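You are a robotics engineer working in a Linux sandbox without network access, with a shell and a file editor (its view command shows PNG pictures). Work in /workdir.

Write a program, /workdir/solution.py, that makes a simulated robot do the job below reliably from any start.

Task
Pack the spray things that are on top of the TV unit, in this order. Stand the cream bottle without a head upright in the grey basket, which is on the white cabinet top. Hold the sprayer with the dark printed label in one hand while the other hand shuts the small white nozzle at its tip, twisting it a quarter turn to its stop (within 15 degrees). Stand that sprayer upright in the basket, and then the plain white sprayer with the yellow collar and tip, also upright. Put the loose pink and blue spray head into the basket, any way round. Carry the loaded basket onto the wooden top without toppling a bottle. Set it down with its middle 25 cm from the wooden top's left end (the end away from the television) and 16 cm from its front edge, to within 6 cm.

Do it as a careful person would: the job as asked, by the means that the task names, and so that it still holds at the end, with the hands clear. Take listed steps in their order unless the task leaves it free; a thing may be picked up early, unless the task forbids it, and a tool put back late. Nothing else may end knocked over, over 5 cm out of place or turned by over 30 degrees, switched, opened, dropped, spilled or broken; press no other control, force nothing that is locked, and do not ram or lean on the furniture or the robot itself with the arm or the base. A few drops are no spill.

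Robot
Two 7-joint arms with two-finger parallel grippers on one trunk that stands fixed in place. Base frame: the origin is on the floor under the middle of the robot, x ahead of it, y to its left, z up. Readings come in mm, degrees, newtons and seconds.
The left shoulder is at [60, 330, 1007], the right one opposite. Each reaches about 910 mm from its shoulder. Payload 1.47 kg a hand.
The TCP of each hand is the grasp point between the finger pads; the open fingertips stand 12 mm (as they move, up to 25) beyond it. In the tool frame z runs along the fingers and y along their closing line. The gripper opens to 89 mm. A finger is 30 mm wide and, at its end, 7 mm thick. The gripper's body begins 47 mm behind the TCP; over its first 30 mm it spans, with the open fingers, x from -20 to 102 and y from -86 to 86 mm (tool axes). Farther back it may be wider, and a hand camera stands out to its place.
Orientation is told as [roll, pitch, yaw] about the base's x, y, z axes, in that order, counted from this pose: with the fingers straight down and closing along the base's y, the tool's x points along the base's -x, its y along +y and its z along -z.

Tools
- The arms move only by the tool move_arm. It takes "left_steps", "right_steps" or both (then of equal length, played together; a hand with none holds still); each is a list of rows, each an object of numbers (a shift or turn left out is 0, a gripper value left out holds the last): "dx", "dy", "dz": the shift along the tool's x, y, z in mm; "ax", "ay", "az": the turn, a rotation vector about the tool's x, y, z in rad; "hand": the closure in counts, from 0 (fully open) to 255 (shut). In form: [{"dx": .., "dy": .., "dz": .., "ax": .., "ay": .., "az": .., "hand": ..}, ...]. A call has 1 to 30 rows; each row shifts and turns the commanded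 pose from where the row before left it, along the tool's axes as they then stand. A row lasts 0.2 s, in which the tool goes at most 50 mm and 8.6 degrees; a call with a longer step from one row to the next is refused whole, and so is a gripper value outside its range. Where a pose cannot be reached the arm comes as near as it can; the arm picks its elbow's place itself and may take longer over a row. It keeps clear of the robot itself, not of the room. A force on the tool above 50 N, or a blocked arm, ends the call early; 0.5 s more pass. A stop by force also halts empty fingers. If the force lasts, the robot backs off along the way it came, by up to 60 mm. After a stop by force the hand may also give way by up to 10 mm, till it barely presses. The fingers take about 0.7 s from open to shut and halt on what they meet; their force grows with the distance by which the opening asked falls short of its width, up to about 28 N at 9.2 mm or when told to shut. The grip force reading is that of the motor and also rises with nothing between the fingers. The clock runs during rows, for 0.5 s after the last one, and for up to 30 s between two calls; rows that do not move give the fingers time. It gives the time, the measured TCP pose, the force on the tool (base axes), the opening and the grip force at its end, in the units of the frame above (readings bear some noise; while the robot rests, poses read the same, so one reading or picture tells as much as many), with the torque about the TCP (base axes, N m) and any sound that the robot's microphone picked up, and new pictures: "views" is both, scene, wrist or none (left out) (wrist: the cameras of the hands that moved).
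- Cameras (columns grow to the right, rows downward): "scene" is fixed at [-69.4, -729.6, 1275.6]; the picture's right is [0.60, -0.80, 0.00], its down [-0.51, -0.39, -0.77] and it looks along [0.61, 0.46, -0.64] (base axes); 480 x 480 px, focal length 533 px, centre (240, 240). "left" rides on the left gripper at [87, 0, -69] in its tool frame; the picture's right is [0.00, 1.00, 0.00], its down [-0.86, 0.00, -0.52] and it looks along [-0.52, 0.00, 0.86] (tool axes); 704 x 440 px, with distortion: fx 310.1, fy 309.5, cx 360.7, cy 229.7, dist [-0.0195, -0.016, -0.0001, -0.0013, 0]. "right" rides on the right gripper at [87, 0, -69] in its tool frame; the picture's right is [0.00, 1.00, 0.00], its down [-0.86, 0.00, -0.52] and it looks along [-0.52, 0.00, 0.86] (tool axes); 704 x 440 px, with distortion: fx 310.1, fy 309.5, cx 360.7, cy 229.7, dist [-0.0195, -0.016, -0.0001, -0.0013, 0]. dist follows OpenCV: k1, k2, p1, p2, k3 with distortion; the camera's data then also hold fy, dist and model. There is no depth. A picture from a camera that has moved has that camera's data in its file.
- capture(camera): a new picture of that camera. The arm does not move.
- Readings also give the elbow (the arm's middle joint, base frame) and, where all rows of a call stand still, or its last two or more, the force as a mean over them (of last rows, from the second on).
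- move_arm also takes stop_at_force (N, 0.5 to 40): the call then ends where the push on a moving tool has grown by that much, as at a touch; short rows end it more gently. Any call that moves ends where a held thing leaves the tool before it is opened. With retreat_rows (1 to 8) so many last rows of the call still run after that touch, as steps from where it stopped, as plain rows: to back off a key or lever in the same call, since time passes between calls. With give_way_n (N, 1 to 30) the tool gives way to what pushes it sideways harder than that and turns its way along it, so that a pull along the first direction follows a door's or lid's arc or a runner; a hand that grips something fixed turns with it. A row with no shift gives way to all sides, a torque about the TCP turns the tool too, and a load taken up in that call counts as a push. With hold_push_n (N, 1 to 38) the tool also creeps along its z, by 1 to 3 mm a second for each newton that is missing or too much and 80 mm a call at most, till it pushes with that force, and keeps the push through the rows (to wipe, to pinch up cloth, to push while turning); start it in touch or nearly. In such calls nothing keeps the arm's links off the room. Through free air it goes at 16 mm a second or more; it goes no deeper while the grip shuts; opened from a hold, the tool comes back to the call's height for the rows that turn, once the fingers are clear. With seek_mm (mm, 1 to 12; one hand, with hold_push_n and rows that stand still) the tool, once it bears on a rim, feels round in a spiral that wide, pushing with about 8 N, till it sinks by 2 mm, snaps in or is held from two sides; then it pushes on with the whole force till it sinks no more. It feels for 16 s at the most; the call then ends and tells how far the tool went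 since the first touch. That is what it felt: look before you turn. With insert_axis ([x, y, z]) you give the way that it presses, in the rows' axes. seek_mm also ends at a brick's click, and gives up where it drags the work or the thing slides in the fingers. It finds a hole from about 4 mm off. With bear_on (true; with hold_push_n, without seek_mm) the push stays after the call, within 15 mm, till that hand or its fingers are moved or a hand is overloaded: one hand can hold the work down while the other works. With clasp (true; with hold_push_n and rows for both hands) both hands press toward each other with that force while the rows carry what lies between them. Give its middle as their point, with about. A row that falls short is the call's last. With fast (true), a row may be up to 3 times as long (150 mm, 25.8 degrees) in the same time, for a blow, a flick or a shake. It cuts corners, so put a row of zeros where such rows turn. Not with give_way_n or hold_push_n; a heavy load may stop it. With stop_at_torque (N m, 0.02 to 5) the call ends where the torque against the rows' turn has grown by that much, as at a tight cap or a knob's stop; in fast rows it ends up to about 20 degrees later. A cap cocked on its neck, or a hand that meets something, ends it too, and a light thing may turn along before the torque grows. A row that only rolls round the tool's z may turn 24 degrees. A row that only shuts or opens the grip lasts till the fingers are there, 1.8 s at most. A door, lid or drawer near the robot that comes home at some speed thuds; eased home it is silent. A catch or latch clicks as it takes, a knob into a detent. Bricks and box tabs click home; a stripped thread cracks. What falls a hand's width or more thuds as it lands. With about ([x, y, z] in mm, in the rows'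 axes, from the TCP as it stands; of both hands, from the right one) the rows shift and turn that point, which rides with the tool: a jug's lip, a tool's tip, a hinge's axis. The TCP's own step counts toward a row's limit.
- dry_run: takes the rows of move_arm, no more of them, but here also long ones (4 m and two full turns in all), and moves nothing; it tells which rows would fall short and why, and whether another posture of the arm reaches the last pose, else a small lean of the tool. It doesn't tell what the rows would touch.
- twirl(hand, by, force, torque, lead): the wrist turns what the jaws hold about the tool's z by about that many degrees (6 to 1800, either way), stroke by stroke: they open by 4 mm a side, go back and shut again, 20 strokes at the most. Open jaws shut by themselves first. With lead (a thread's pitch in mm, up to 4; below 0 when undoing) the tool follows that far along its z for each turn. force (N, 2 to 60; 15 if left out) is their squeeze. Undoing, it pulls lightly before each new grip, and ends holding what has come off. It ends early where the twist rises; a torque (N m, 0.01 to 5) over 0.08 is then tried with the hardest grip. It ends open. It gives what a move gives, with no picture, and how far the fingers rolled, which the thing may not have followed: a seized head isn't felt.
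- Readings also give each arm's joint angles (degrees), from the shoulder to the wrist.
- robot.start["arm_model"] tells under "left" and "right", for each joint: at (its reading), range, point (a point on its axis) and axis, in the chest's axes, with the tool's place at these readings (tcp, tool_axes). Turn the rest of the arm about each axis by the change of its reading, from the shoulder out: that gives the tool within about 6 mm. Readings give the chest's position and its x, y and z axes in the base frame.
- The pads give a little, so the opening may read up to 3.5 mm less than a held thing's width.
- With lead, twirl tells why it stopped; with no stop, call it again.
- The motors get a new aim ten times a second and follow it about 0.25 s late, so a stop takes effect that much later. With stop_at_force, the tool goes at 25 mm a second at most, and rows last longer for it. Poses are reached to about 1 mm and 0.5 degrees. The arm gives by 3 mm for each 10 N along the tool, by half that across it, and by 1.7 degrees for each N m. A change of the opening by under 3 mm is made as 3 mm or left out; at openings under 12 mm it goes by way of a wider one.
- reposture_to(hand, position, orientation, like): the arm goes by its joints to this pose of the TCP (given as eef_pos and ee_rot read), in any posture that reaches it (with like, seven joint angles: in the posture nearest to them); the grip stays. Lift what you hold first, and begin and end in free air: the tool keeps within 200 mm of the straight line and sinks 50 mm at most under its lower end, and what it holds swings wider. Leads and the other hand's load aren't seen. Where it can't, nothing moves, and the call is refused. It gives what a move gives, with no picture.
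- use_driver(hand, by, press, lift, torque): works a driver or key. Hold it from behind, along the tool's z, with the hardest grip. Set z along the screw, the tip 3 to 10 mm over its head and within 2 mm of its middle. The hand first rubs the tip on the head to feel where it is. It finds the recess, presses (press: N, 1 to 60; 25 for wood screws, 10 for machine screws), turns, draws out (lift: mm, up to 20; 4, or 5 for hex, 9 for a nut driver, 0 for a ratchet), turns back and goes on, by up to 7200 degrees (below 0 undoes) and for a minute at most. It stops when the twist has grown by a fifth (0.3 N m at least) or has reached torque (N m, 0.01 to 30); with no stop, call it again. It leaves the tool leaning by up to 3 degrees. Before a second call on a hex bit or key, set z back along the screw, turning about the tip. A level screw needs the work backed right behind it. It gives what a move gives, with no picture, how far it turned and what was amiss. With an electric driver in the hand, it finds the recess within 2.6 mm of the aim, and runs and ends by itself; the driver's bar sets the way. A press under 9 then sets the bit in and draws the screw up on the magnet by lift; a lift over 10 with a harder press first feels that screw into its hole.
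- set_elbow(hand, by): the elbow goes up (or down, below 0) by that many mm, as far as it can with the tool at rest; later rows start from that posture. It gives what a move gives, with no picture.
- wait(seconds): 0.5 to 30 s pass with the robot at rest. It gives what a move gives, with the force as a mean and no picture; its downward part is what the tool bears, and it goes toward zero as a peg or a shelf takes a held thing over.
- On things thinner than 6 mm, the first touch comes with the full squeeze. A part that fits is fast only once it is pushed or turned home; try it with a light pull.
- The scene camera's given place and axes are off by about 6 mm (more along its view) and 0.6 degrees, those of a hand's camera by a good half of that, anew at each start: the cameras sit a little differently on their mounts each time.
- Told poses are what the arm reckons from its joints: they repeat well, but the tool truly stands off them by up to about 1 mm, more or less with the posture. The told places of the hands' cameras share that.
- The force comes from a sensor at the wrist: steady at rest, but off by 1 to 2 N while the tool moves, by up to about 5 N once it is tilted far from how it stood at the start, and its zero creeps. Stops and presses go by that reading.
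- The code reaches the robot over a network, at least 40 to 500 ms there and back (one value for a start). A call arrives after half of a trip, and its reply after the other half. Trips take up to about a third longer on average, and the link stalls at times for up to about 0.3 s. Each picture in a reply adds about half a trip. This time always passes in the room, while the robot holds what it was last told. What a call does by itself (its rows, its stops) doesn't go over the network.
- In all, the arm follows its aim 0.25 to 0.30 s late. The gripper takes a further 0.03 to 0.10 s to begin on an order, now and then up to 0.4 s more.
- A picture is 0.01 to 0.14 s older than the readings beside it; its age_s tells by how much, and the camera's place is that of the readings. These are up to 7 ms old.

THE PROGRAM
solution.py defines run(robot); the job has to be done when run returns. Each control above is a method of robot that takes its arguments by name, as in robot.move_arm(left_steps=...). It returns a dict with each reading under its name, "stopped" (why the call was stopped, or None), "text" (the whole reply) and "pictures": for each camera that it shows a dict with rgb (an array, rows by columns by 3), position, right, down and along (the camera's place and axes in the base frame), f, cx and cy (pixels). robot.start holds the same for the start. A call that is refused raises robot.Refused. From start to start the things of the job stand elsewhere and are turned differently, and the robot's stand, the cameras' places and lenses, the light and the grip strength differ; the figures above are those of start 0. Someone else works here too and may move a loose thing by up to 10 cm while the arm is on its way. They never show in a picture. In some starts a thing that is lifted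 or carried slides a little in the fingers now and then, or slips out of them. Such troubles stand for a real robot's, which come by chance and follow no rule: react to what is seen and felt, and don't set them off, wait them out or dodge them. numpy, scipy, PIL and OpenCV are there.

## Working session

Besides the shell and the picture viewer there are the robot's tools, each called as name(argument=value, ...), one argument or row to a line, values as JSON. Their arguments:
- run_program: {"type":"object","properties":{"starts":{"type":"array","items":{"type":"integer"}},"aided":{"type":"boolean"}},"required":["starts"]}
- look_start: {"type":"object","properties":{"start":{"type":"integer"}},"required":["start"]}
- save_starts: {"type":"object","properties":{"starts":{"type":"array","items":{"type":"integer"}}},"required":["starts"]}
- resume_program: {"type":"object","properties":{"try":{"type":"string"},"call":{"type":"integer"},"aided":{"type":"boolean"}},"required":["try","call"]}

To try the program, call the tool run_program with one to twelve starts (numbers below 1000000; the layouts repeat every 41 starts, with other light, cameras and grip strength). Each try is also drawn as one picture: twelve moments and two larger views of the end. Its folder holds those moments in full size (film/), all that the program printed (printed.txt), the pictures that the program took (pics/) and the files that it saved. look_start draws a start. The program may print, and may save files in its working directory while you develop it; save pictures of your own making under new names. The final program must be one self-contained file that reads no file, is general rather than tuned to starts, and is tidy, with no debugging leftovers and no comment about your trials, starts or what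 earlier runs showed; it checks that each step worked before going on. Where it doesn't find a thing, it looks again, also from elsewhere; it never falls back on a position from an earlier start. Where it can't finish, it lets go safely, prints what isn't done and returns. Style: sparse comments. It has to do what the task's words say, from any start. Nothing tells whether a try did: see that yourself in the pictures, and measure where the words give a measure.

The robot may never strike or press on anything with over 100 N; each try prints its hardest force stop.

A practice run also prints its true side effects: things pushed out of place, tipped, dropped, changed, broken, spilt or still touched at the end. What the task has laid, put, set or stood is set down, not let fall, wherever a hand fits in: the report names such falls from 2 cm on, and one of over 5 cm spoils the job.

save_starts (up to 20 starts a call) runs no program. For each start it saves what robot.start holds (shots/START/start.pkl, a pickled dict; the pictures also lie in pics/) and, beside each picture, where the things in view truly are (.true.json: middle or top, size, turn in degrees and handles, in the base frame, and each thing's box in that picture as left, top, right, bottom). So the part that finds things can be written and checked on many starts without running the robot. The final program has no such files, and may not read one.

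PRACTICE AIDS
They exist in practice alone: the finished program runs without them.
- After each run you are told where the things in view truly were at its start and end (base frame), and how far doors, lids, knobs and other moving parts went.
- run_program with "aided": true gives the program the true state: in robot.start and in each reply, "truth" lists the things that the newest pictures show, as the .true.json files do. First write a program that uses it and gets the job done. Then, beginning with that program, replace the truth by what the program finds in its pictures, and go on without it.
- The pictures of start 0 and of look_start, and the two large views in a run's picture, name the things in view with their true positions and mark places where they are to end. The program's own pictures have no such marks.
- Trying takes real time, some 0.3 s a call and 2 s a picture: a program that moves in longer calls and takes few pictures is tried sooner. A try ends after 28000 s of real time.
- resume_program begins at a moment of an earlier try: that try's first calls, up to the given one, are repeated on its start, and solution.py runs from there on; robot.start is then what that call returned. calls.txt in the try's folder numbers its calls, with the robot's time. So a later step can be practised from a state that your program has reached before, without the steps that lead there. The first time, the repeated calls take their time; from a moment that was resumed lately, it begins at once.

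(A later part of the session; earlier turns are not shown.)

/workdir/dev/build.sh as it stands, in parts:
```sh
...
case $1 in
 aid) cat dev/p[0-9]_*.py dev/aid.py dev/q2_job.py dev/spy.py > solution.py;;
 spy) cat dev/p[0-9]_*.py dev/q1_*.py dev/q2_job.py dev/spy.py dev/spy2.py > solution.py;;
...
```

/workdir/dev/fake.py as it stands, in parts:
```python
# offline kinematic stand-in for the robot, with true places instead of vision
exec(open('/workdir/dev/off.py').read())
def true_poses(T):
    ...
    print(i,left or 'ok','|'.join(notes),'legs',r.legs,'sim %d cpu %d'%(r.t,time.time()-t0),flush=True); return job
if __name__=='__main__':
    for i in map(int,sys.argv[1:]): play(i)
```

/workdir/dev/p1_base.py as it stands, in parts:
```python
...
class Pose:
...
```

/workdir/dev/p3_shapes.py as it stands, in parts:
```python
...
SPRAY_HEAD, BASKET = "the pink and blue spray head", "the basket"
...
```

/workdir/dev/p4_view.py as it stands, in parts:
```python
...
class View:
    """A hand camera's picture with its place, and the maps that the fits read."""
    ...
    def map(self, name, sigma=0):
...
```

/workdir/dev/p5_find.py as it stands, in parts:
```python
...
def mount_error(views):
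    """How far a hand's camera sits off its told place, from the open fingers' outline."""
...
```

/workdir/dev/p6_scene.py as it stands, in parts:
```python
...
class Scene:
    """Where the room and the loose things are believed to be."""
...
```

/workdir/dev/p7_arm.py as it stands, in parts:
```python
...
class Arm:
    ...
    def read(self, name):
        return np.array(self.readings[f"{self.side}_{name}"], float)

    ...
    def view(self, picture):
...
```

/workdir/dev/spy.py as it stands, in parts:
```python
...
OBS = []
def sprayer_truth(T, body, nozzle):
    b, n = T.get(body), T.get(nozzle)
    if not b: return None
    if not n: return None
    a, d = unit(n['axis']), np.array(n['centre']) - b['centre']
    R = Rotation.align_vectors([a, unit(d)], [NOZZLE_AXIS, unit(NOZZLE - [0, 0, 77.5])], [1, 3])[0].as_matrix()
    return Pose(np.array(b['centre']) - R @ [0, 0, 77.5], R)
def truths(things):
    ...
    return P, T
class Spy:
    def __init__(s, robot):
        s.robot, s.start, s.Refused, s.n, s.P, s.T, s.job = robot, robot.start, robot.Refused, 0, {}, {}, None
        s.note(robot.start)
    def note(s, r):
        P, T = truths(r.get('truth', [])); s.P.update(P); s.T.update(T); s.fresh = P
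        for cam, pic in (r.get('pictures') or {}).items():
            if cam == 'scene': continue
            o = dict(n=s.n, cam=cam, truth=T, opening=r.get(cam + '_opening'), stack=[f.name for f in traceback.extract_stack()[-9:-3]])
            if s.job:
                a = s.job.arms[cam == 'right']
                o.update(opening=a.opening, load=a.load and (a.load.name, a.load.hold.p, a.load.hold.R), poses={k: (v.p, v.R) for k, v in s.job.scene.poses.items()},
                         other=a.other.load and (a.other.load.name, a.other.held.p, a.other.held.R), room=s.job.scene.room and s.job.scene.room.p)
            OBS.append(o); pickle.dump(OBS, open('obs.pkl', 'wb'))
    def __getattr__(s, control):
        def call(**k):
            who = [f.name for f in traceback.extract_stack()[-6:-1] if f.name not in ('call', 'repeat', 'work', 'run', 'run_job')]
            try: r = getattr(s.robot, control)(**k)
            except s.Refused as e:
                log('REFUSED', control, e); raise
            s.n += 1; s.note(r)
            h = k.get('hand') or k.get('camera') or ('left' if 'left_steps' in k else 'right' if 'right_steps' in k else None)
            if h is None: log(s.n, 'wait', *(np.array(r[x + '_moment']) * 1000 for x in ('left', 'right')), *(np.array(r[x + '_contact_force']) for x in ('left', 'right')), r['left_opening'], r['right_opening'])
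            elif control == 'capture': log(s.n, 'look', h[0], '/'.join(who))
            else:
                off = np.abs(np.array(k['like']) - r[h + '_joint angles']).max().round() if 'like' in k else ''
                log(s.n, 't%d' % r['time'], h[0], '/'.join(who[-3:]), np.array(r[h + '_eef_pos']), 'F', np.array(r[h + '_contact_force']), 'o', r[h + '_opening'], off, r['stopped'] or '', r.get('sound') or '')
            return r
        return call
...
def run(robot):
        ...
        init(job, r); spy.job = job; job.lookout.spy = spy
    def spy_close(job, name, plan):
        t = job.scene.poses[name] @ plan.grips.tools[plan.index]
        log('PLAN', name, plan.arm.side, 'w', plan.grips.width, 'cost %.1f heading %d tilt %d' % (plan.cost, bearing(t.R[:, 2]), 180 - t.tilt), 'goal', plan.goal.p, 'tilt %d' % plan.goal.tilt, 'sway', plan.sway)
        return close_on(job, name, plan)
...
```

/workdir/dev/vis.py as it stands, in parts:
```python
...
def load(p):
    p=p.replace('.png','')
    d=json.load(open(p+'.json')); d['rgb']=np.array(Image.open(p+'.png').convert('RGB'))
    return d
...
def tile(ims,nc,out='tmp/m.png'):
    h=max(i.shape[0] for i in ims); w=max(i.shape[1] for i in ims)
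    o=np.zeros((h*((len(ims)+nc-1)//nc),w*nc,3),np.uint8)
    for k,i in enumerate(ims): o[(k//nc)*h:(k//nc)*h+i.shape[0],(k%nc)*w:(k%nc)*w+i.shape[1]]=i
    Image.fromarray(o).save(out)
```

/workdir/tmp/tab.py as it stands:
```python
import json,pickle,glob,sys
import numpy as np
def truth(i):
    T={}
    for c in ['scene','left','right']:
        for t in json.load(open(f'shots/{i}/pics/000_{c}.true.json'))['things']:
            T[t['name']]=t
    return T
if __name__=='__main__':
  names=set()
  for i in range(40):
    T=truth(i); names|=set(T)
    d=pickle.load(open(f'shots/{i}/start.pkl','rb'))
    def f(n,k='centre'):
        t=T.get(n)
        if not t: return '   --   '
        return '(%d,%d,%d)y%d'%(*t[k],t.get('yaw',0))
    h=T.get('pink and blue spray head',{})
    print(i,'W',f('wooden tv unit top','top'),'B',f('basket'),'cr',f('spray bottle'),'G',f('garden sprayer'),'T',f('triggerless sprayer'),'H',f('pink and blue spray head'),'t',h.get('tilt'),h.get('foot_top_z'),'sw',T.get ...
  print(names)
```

View /workdir/tmp/m.png

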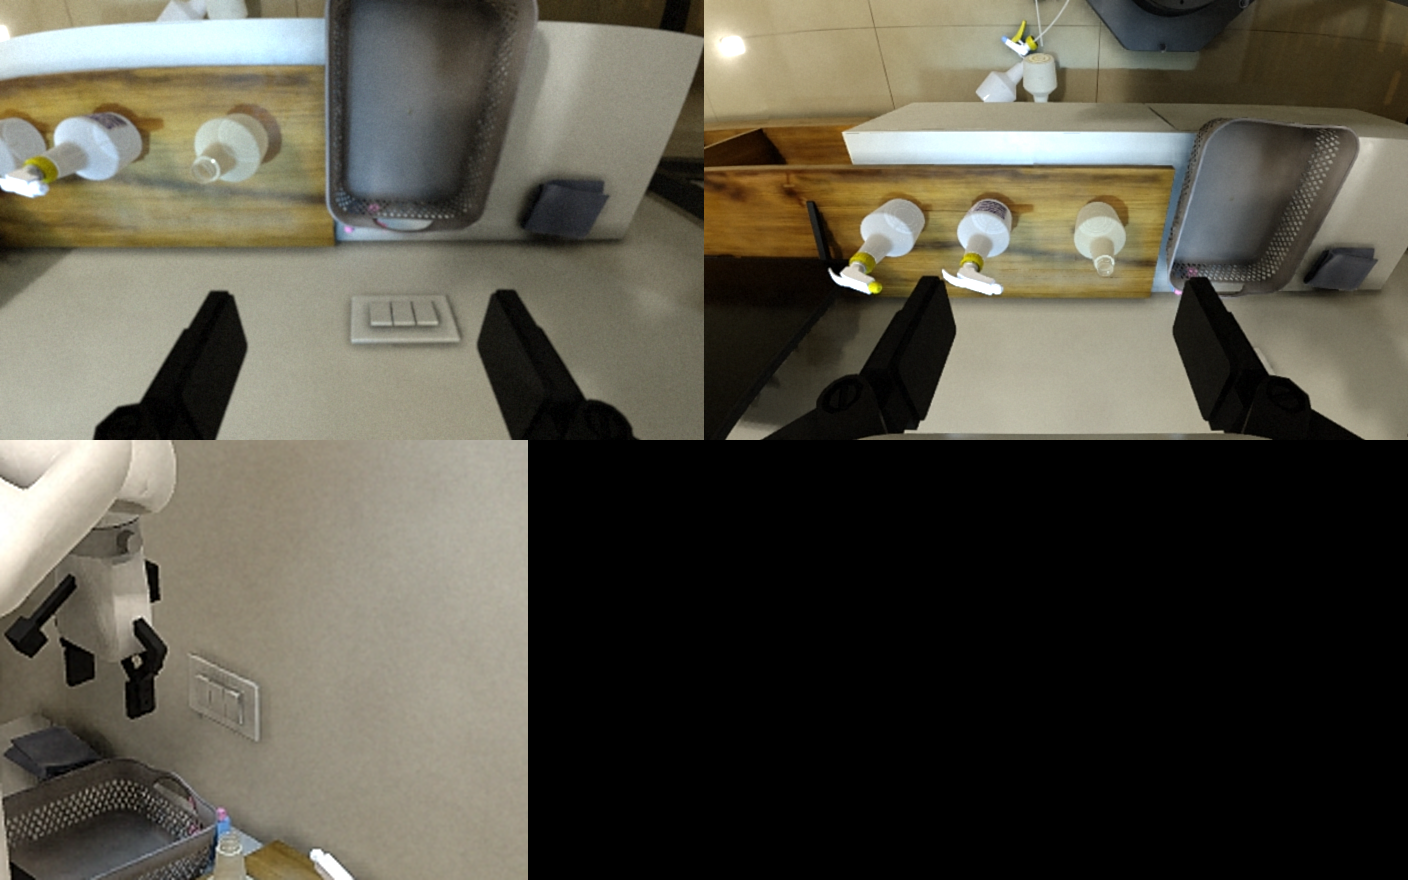

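```bash
cd /workdir && cat > dev/data.py <<'E'
# recorded hand-camera pictures with truth
exec(open('/workdir/dev/off.py').read())
_s=open('dev/spy.py').read(); exec(_s[_s.index('def sprayer_truth'):_s.index('class Spy')])
class O: pass
def hidden_fingers(pic,w):
    a=O(); a.opening=w; a.mount_shift=np.zeros(3); return a
def records(run):
    obs=pickle.load(open(f'runs/{run}/obs.pkl','rb')); out=[]; shift={}; P={}
    for cam in('left','right'):
        shift[cam]=mount_error([View(load(f'runs/{run}/pics/%03d_{cam}'%o['n'])) for o in obs if o['cam']==cam and o['opening']>85][:2])
    for o in obs:
        r=O(); r.__dict__.update(o); a=O(); a.opening=o['opening']; a.mount_shift=shift[o['cam']]
        r.view=Arm.view(a,load(f'runs/{run}/pics/%03d_{o["cam"]}'%o['n'])); r.run=run
        T={k:v for k,v in o['truth'].items() if not(k=='basket' and v['centre'][2]>700)}
        r.true=truths(T.values())[0]; r.why='/'.join(x for x in o['stack'] if x not in('call','repeat','work','run','note','look','pack','spy_close','pick'))
        r.believed={k:Pose(*v) for k,v in o.get('poses',{}).items()}; out.append(r)
    return out
def scene_of(R,r):
    sc=Scene(); del sc.furniture['unseen']; sc.room=Pose([x.room for x in R if getattr(x,'room',None) is not None][0],np.eye(3))
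    sc.poses={k:r.true.get(k,v) for k,v in {**r.true,**r.believed}.items() if v.p[2]<750}
    if getattr(r,'load',None) and r.load[0]!=BASKET: sc.poses.pop(r.load[0],0)
    return sc
def label(im,t): cv2.putText(im,t,(4,16),0,.55,(0,255,255),2); return im
def bright(v): return np.clip(v.rgb*(215/np.percentile(v.rgb,98)),0,255).astype(np.uint8)
if __name__=='__main__' and sys.argv[0].endswith('data.py'):
    R=records(sys.argv[1]); a,b=map(int,sys.argv[2:4])
    tile([label(cv2.resize(bright(r.view),None,fx=.55,fy=.55,interpolation=cv2.INTER_AREA),'%d %s %s'%(r.n,r.cam[0],r.why[-22:])) for r in R[a:b]],4)
E
python3 dev/data.py 010_start18 2 34
```

```text
Traceback (most recent call last):
  File "/workdir/dev/data.py", line 26, in <module>
    R=records(sys.argv[1]); a,b=map(int,sys.argv[2:4])
  File "/workdir/dev/data.py", line 10, in records
    shift[cam]=mount_error([View(load(f'runs/{run}/pics/%03d_{cam}'%o['n'])) for o in obs if o['cam']==cam and o['opening']>85][:2])
                                 ~~~~^^^^^^^^^^^^^^^^^^^^^^^^^^^^^^^^^^^^^^
  File "/workdir/dev/vis.py", line 5, in load
    d=json.load(open(p+'.json')); d['rgb']=np.array(Image.open(p+'.png').convert('RGB'))
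                ~~~~^^^^^^^^^^^
FileNotFoundError: [Errno 2] No such file or directory: 'runs/010_start18/pics/006_left.json'
```

View /workdir/tmp/m.png

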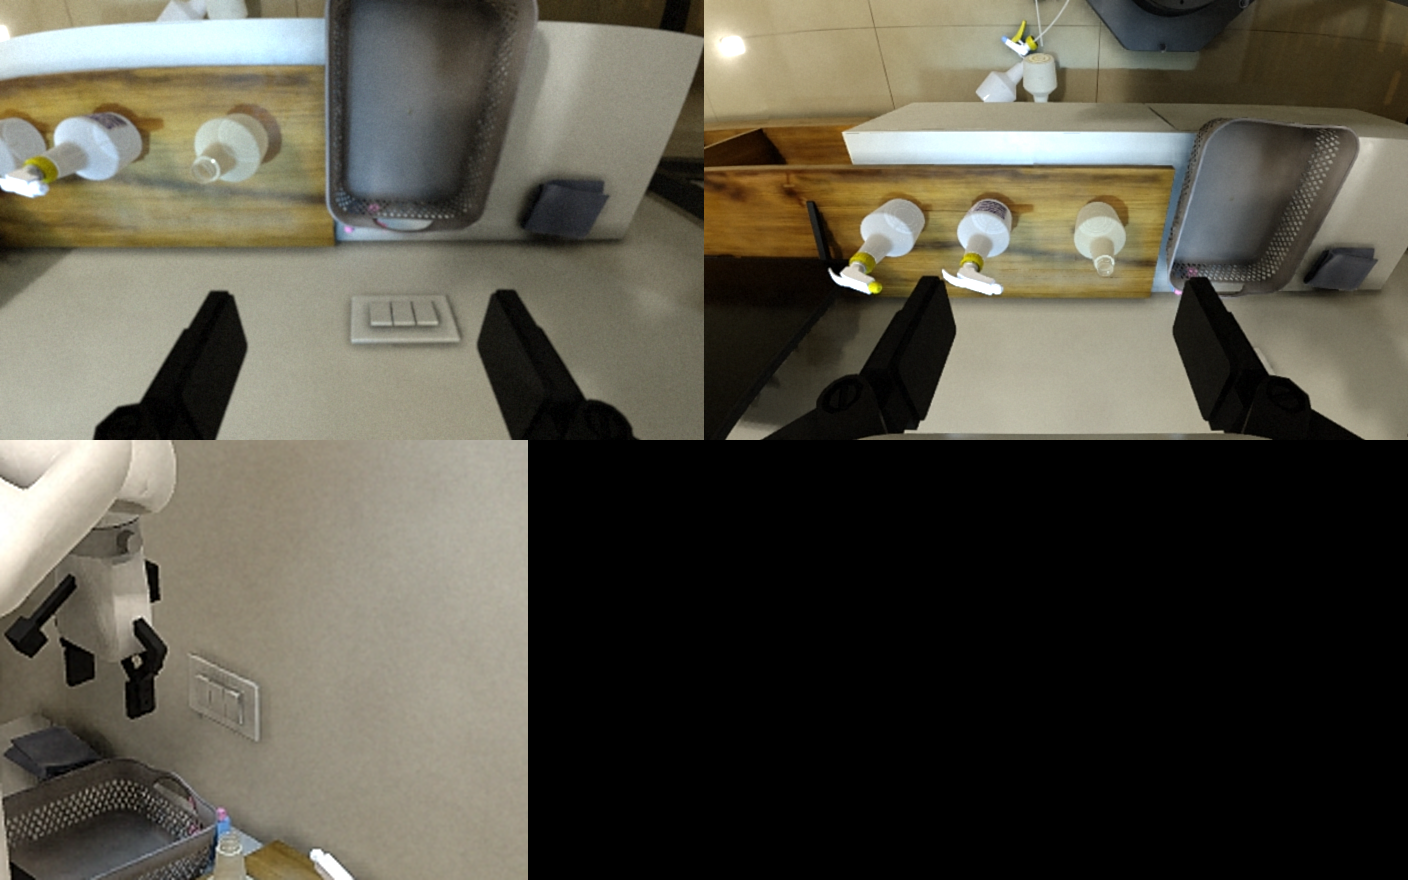

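```bash
cd /workdir && ls && ls dev runs && wc -l dev/p*.py dev/q*.py dev/aid.py dev/spy.py && cat dev/build.sh
```

```text
dev
pics
runs
shots
solution.py
start0
tmp
dev:
aid.py
all.sh
build.sh
data.py
e1.py
e2.py
e3.py
e4.py
e5.py
fake.py
kin.py
lint.py
mont.py
off.py
p1_base.py
p2_kin.py
p3_shapes.py
p4_view.py
p5_find.py
p6_scene.py
p7_arm.py
p8_plan.py
q2_job.py
show.sh
spy.py
vis.py
x2.py
xlib.py

runs:
003_start0
004_start0
005_start15
006_start1
007_start18
007_start4
008_start18
008_start4
009_start18
010_start18
011_start41
011_start48
011_start51
011_start73
  156 dev/p1_base.py
   90 dev/p2_kin.py
  137 dev/p3_shapes.py
  111 dev/p4_view.py
   84 dev/p5_find.py
  109 dev/p6_scene.py
  235 dev/p7_arm.py
  307 dev/p8_plan.py
  270 dev/q2_job.py
   48 dev/aid.py
   75 dev/spy.py
 1622 total
#!/bin/bash
# build.sh aid|spy|final
cd /workdir
case $1 in
 aid) cat dev/p[0-9]_*.py dev/aid.py dev/q2_job.py dev/spy.py > solution.py;;
 spy) cat dev/p[0-9]_*.py dev/q1_*.py dev/q2_job.py dev/spy.py dev/spy2.py > solution.py;;
 final) cat dev/p[0-9]_*.py dev/q1_*.py dev/q2_job.py > solution.py;;
esac
python3 dev/lint.py solution.py $2
```

```bash
cd /workdir && cat dev/p1_base.py dev/p3_shapes.py dev/p4_view.py
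```

```text
import copy
import itertools
from dataclasses import dataclass

import cv2
import numpy as np
from scipy import ndimage
from scipy.sparse.csgraph import dijkstra
from scipy.spatial import ConvexHull
from scipy.spatial.distance import cdist
from scipy.spatial.transform import Rotation

UP = np.array([0.0, 0.0, 1.0])
DOWNWARD = np.diag([-1.0, 1.0, -1.0])


class Mishap(Exception):
    """A step went wrong; it may be tried again after a new look."""


# ---------------------------------------------------------------- geometry

def unit(v):
    v = np.asarray(v, float)
    return v / np.maximum(np.linalg.norm(v, axis=-1, keepdims=True), 1e-9)


def norm(v):
    return np.linalg.norm(v, axis=-1)


def turn(axis, degrees):
    vector = unit(axis) * np.radians(np.asarray(degrees, float))[..., None]
    return Rotation.from_rotvec(vector.reshape(-1, 3)).as_matrix().reshape(vector.shape + (3,))


def yawed(degrees):
    return turn(UP, degrees)


def angle_between(a, b):
    return np.degrees(np.arccos(np.clip(np.sum(unit(a) * unit(b), -1), -1, 1)))


def bearing(v):
    return np.degrees(np.arctan2(v[..., 1], v[..., 0]))


def wrap(degrees, period=360):
    return (degrees + period / 2) % period - period / 2


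def ramp(values, low, high):
    return np.clip((values - low) / (high - low), 0, 1)


def grid(*ranges):
    return np.stack(np.meshgrid(*ranges, indexing="ij"), -1).reshape(-1, len(ranges)).astype(float)


def lines(*chains, step=4.0):
    """Points along polylines, and beside each the point a millimetre further on."""
    points, ahead = [], []
    for chain in chains:
        for a, b in itertools.pairwise(np.asarray(chain, float)):
            count = max(1, round(norm(b - a) / step))
            points.append(a + (np.arange(count)[:, None] + 0.5) / count * (b - a))
            ahead.append(points[-1] + unit(b - a))
    return np.concatenate(points), np.concatenate(ahead)


def peaks(rows, scores, apart, count):
    """The best rows that differ from each other by more than apart in some column."""
    found, scores = [], scores.copy()
    while len(found) < count and np.isfinite(scores).any():
        found.append(rows[np.argmax(scores)])
        scores[(np.abs(rows - found[-1]) <= apart).all(1)] = -np.inf
    return np.array(found)


def cheapest(costs, count):
    order = np.argsort(costs)[:count]
    return order[np.isfinite(costs[order])]


def aim(heading, tilt, roll):
    """Tool axes: fingers tilted from straight down toward a heading; at roll 180 the camera is on top."""
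    return yawed(heading) @ turn([0, -1, 0], tilt) @ yawed(roll) @ DOWNWARD


@dataclass
class Pose:
    p: np.ndarray
    R: np.ndarray

    def __post_init__(self):
        self.p, self.R = np.asarray(self.p, float), np.asarray(self.R, float)
        batch = np.broadcast_shapes(self.p.shape[:-1], self.R.shape[:-2])
        self.p, self.R = np.broadcast_to(self.p, batch + (3,)), np.broadcast_to(self.R, batch + (3, 3))

    def __matmul__(self, other):
        return Pose(self.p + (self.R @ other.p[..., None])[..., 0], self.R @ other.R)

    def __getitem__(self, index):
        return Pose(self.p[index], self.R[index])

    def __len__(self):
        return len(self.p)

    @property
    def inverse(self):
        back = np.swapaxes(self.R, -1, -2)
        return Pose(-(back @ self.p[..., None])[..., 0], back)

    @property
    def tilt(self):
        return angle_between(self.R[..., 2], UP)

    def apply(self, points):
        return points @ np.swapaxes(self.R, -1, -2) + self.p[..., None, :]

    def at(self, point):
        return self.p + self.R @ np.asarray(point, float)

    def local(self, points):
        return (points - self.p) @ self.R

    def shifted(self, by):
        return Pose(self.p + by, self.R)

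    def backed(self, distance):
        return Pose(self.p - np.asarray(distance)[..., None] * self.R[..., 2], self.R)

    def toward(self, other, share):
        twist = Rotation.from_matrix(self.R.T @ other.R).as_rotvec()
        share = np.asarray(share, float)[..., None]
        return Pose(self.p + share * (other.p - self.p), self.R @ Rotation.from_rotvec(share * twist).as_matrix())

    def gap(self, other):
        return norm(self.p - other.p), np.degrees(Rotation.from_matrix(self.inverse.R @ other.R).magnitude())


def stack(poses):
    return Pose(np.array([pose.p for pose in poses]), np.array([pose.R for pose in poses]))


def pairs(first, second):
    """Every pose of the first batch composed with every pose of the second."""
    both = first[:, None] @ second[None]
    return Pose(both.p.reshape(-1, 3), both.R.reshape(-1, 3, 3))


def level(rows, height):
    """Upright poses from rows of x, y and yaw."""
    rows = np.asarray(rows, float)
    return Pose(rows * [1, 1, 0] + np.multiply.outer(height, UP), yawed(rows[..., 2]))


# ---------------------------------------------------------------- shapes (mm)

WOOD_TOP, CABINET_TOP, BASKET_FLOOR = 442.0, 420.0, 3.0
WALL, CABINET_FRONT, CABINET_LEFT, CABINET_RIGHT = 315.0, -60.0, 589.0, -591.0
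RIM, RIM_HEIGHT, HANDLE_HEIGHT, RIM_CORNER, FLARE = np.array([166.0, 124.0]), 89.0, 107.0, 45.0, 0.24
NOZZLE, NOZZLE_AXIS = np.array([48.5, 0, 203.0]), unit([0.929, 0, 0.37])
MOUNT = Pose([86.7, 0, -69.7], np.array([[0, 1, 0], [-0.856, 0, -0.517], [-0.517, 0, 0.856]]).T)
COLLAR = np.array([0, 0, 149.0])
TUBE = np.array([[-10, 0, 45], [-10, 0, 0], [-12, 0, -30], [-16, 0, -60], [-22, 0, -94.0]])
HEAD_WEIGHT = np.array([0, 0, 68.0])


def rod(start, direction, profile, sides=28):
    """Corners of a round part; the profile lists (distance along it, radius)."""
    direction = unit(direction)
    across = unit(np.cross(direction, [0, 1, 0]))
    spokes = turn(direction, np.arange(sides) * 360 / sides) @ across
    return np.concatenate([np.asarray(start, float) + s * direction + r * spokes for s, r in profile])


def slab(outline, half):
    return np.array([[x, y, z] for x, z in outline for y in (-half, half)], float)


class Shape:
    """A rigid thing as named convex parts, with its distance field and points of its skin."""
    CELL = 2.5

    def __init__(self, parts):
        self.names, self.parts = zip(*parts)
        self.corners = np.concatenate(self.parts)
        self.origin = self.corners.min(0) - 12 * self.CELL
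        cells = np.ceil((self.corners.max(0) - self.origin) / self.CELL).astype(int) + 13
        grid = self.origin + self.CELL * np.moveaxis(np.indices(cells), 0, -1)
        inside = np.zeros(cells, bool)
        for part in self.parts:
            near = ((grid > part.min(0) - 1) & (grid < part.max(0) + 1)).all(-1)
            planes = np.unique(ConvexHull(part).equations.round(3), axis=0)
            inside[near] |= (grid[near] @ planes[:, :3].T + planes[:, 3] < 0.5).all(1)
        depth = ndimage.distance_transform_edt(inside)
        self.field = (self.CELL * (ndimage.distance_transform_edt(~inside) - depth)).astype(np.float32)
        self.field -= np.sign(self.field) * self.CELL / 4
        skin = grid[depth == 1]
        self.skin = skin[np.unique(np.round(skin / 13), axis=0, return_index=True)[1]]

    def distance(self, points):
        cell = (points - self.origin) / self.CELL
        inner = np.clip(cell, 0, np.array(self.field.shape) - 1)
        return self.field[tuple(np.moveaxis(np.rint(inner).astype(int), -1, 0))] + 0.8 * self.CELL * norm(cell - inner)

    def outline(self, pose, view, step=4.0):
        """Points of the shape that lie on its parts' outlines in a view, each with a point just ahead."""
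        hulls, chains = [], []
        for part in self.parts:
            pixels = view.project(pose.apply(part)).astype(np.float32)
            order = cv2.convexHull(pixels, returnPoints=False)[:, 0]
            hulls.append(pixels[order])
            chains.append(part[np.r_[order, order[0]]])
        depths = [norm(pose.at(part.mean(0)) - view.pose.p) for part in self.parts]
        points, ahead, owners = [], [], []
        for i, chain in enumerate(chains):
            p, a = lines(chain, step=step)
            pixels, keep = view.project(pose.apply(p)), np.ones(len(p), bool)
            for j, hull in enumerate(hulls):
                if j != i and (depths[j] < depths[i] or self.names[j] == self.names[i]):
                    side, offset = unit(np.roll(hull, -1, 0) - hull), pixels[:, None] - hull
                    keep &= (side[:, 0] * offset[..., 1] - side[:, 1] * offset[..., 0]).min(1) < -0.5
            points.append(p[keep])
            ahead.append(a[keep])
            owners += [self.names[i]] * keep.sum()
        return np.concatenate(points), np.concatenate(ahead), np.array(owners)


BOTTLE_PARTS = [("body", rod([0, 0, 0], UP, [(0, 42), (3, 45), (66, 45.5), (72, 43), (80, 36), (97, 20)], 40)),
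                ("neck", rod([0, 0, 0], UP, [(97, 19.8), (139, 15.5)], 20))]
BOTTLE = Shape(BOTTLE_PARTS + [("mouth", rod([0, 0, 0], UP, [(139, 11.8), (155, 11.8)], 16))])
SPRAYER = Shape(BOTTLE_PARTS + [
    ("collar", rod([0, 0, 0], UP, [(139, 16.5), (157, 16.5), (159, 14.5)], 20)),
    ("head", rod([0, 0, 0], UP, [(159, 10), (170, 10)], 12)),
    ("head", slab([(-11.5, 170), (-11.5, 183), (0, 191), (14, 180), (11, 170)], 8.5)),
    ("head", slab([(0, 191), (40.5, 208), (45, 196), (14, 180)], 8.5)),
    ("head", slab([(3, 193), (-8, 193), (-19, 189), (-18, 187), (0, 190)], 7.5)),
    ("head", slab([(-19, 189), (-29, 181), (-38, 171), (-36.5, 170), (-18, 187)], 7.5)),
    ("nozzle", rod(NOZZLE, NOZZLE_AXIS, [(-6, 7.2), (3.5, 7.2), (6.5, 4.5)], 12))])
HEAD = Shape([
    ("blue", slab([(-28, 74), (-20, 91), (0, 94), (10, 94), (10, 68), (-20, 67)], 11)),
    ("blue", slab([(10, 94), (20, 94), (38, 90), (38, 74), (10, 73)], 10)),
    ("blue", slab([(-22, 89), (-37, 73), (-26, 73)], 8)),
    ("blue", rod([-10, 0, 0], UP, [(57, 10), (68, 10)], 10)),
    ("pink", rod([-10, 0, 0], UP, [(38, 16.5), (55, 16.5), (57, 14)], 14)),
    ("pink", rod([0, 0, 64], [1, 0, 0], [(0, 4), (16, 4)], 6)),
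    ("pink", slab([(17, 74), (25, 74), (25, 58), (14, 58)], 5.5)),
    ("pink", slab([(25, 58), (39, 22), (35, 21), (21, 42), (14, 58)], 5.5)),
    ("pink", rod([38, 0, 82], [1, 0, 0], [(0, 7.5), (8, 7.5), (11, 5)], 8))] + [
    ("tube", rod(a, b - a, [(0, 2.2), (norm(b - a), 2.2)], 6)) for a, b in itertools.pairwise(TUBE)])


def basket_loop(height=RIM_HEIGHT, inset=0.0, step=6.0):
    """Points round the basket's wall at a height, and their level outward normals."""
    radius = RIM_CORNER - FLARE * (RIM_HEIGHT - height) - inset
    angles = np.radians(np.add.outer(np.arange(4) * 90, np.linspace(0, 90, 8)))
    centres = np.array([[1, 1], [-1, 1], [-1, -1], [1, -1]])[:, None] * (RIM - RIM_CORNER)
    loop = (centres + radius * np.stack([np.cos(angles), np.sin(angles)], -1)).reshape(-1, 2)
    loop = np.c_[loop, np.full(len(loop), height)]
    points, ahead = lines(np.r_[loop, loop[:1]], step=step)
    return points, np.cross(ahead - points, UP)


def rim_height(points):
    handle = (np.abs(points[..., 0]) > 120) * np.cos(np.minimum(np.abs(points[..., 1]) / 68, 1) * np.pi / 2) ** 2
    return RIM_HEIGHT + (HANDLE_HEIGHT - RIM_HEIGHT) * handle


def past_rim(points):
    """Level distance of points outside the rim's outline (below 0 inside), in the basket's frame."""
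    corner = np.abs(points[..., :2]) - (RIM - RIM_CORNER)
    return norm(np.maximum(corner, 0)) + np.minimum(corner.max(-1), 0) - RIM_CORNER


class Basket:
    rim, outward = basket_loop(step=15)
    rim[:, 2] = rim_height(rim)
    skin = corners = np.r_[rim, basket_loop(0, 4, step=25)[0]]

    @staticmethod
    def distance(points):
        beyond, height = past_rim(points), np.clip(points[..., 2], 0, rim_height(points) - 3)
        across = beyond + 4 + FLARE * np.maximum(RIM_HEIGHT - height, 0)
        return np.hypot(0.97 * across, points[..., 2] - height) - 3


CREAM, LABELLED, PLAIN = "the cream bottle", "the labelled sprayer", "the plain sprayer"
SPRAY_HEAD, BASKET = "the pink and blue spray head", "the basket"
BOTTLES = (CREAM, LABELLED, PLAIN)
SHAPES = {CREAM: BOTTLE, LABELLED: SPRAYER, PLAIN: SPRAYER, SPRAY_HEAD: HEAD, BASKET: Basket}


# ---------------------------------------------------------------- pictures

def blur(image, sigma):
    return cv2.GaussianBlur(image, (0, 0), sigma)


def slopes(image):
    return cv2.Sobel(image, cv2.CV_32F, 1, 0, scale=1 / 8), cv2.Sobel(image, cv2.CV_32F, 0, 1, scale=1 / 8)


class View:
    """A hand camera's picture with its place, and the maps that the fits read."""

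    def __init__(self, picture, shift=(0, 0, 0), hidden=()):
        R = Rotation.from_matrix(np.array([picture[k] for k in ("right", "down", "along")]).T).as_matrix()
        self.pose = Pose(np.array(picture["position"]) + R @ np.array(shift, float), R)
        self.focal = np.array([picture["f"], picture.get("fy", picture["f"])])
        self.centre = np.array([picture["cx"], picture["cy"]])
        self.dist = np.array(picture.get("dist", np.zeros(5)), float)
        self.rgb = np.asarray(picture["rgb"])
        self.size = np.array(self.rgb.shape[1::-1])
        self.seen = np.zeros(self.rgb.shape[:2], np.float32)
        self.seen[3:-3, 3:-3] = 1
        for part in hidden:
            if (self.pose.local(part)[:, 2] > 15).all():
                cv2.fillConvexPoly(self.seen, cv2.convexHull(self.project(part).astype(np.int32)), 0)
        self.log = np.log(blur(self.rgb.astype(np.float32), 0.8) + 12)
        self.light = self.log.mean(2)
        self.maps = {}

    def project(self, points):
        return self.pixels(self.pose.local(points))

    def pixels(self, local):
        depth = np.maximum(local[..., 2], 1.0)
        x, y = local[..., 0] / depth, local[..., 1] / depth
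        k1, k2, p1, p2, k3 = self.dist
        r = np.minimum(x * x + y * y, 2.6)
        scale = 1 + r * (k1 + r * (k2 + r * k3))
        return np.stack([x * scale + 2 * p1 * x * y + p2 * (r + 2 * x * x),
                         y * scale + p1 * (r + 2 * y * y) + 2 * p2 * x * y], -1) * self.focal + self.centre

    def rays(self, pixels):
        matrix = np.array([[self.focal[0], 0, self.centre[0]], [0, self.focal[1], self.centre[1]], [0, 0, 1]])
        flat = cv2.undistortPoints(np.asarray(pixels, float).reshape(-1, 1, 2), matrix, self.dist)[:, 0]
        return unit(np.c_[flat, np.ones(len(flat))]) @ self.pose.R.T

    def map(self, name, sigma=0):
        if (name, sigma) not in self.maps:
            if sigma:
                image = blur(self.map(name), sigma)
            else:
                image = getattr(self, "_" + name)().astype(np.float32)
                image *= self.seen if image.ndim == 2 else self.seen[..., None]
            self.maps[name, sigma] = image
        return self.maps[name, sigma]

    def read(self, name, pixels, sigma=0):
        image = self.map(name, sigma)
        flat = np.clip(pixels.reshape(-1, 2), -9, 2000).astype(np.float32)
        grid = np.resize(flat, (len(flat) // 1000 + 1, 1000, 2))
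        values = cv2.remap(image, grid, None, cv2.INTER_LINEAR).reshape((-1,) + image.shape[2:])
        return values[:len(flat)].reshape(pixels.shape[:-1] + image.shape[2:])

    def along(self, name, points, ahead, sigma):
        """How strongly an oriented map agrees with the short lines from points to ahead."""
        pixels = self.project(points)
        way = unit(self.project(ahead) - pixels)
        values = self.read(name, pixels, sigma)
        return values[..., 0] * (way[..., 1] ** 2 - way[..., 0] ** 2) - values[..., 1] * 2 * way[..., 0] * way[..., 1]

    def _visible(self):
        return self.seen.copy()

    def _light(self):
        return self.light - np.median(self.light)

    def _warm(self):
        return self.log[..., 0] - self.log[..., 2]

    def _texture(self):
        dx, dy = slopes(self.light)
        xx, xy, yy = blur(dx * dx, 3), blur(dx * dy, 3), blur(dy * dy, 3)
        weaker = np.sqrt(np.maximum((xx + yy) / 2 - np.hypot((xx - yy) / 2, xy), 0))
        return ramp(weaker - np.median(weaker), 0.002, 0.025)

    def _edge(self):
        dx, dy = slopes(np.dstack([self.light, 0.6 * blur(self.log[..., 1] - self.log[..., 2], 0.8)]))
        a, b = (dx * dx - dy * dy).sum(2), 2 * (dx * dy).sum(2)
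        power = np.hypot(a, b) + 1e-9
        return np.dstack([a, b]) * (1 / (np.sqrt(power) * (np.sqrt(power) + 0.04)))[..., None]

    def _rise(self):
        dx, dy = slopes(self.light)
        return np.dstack([dx, dy]) / (np.hypot(dx, dy) + 0.15)[..., None]


def search(score, start, spread, rounds=8, count=160, seed=0):
    """Cross-entropy search for the numbers that score best; score takes rows of them."""
    rng = np.random.default_rng(seed)
    best = mean = np.array(start, float)
    cover = np.diag(np.array(spread, float) ** 2)
    for _ in range(rounds):
        tries = np.r_[[best, mean], rng.multivariate_normal(mean, cover, count)]
        scores = score(tries)
        elite = tries[np.argsort(-scores)[:count // 7]]
        cover = 0.75 * (elite - mean).T @ (elite - mean) / len(elite) + 0.15 * cover
        best, mean = elite[0], elite.mean(0)
    return best, scores.max()
```

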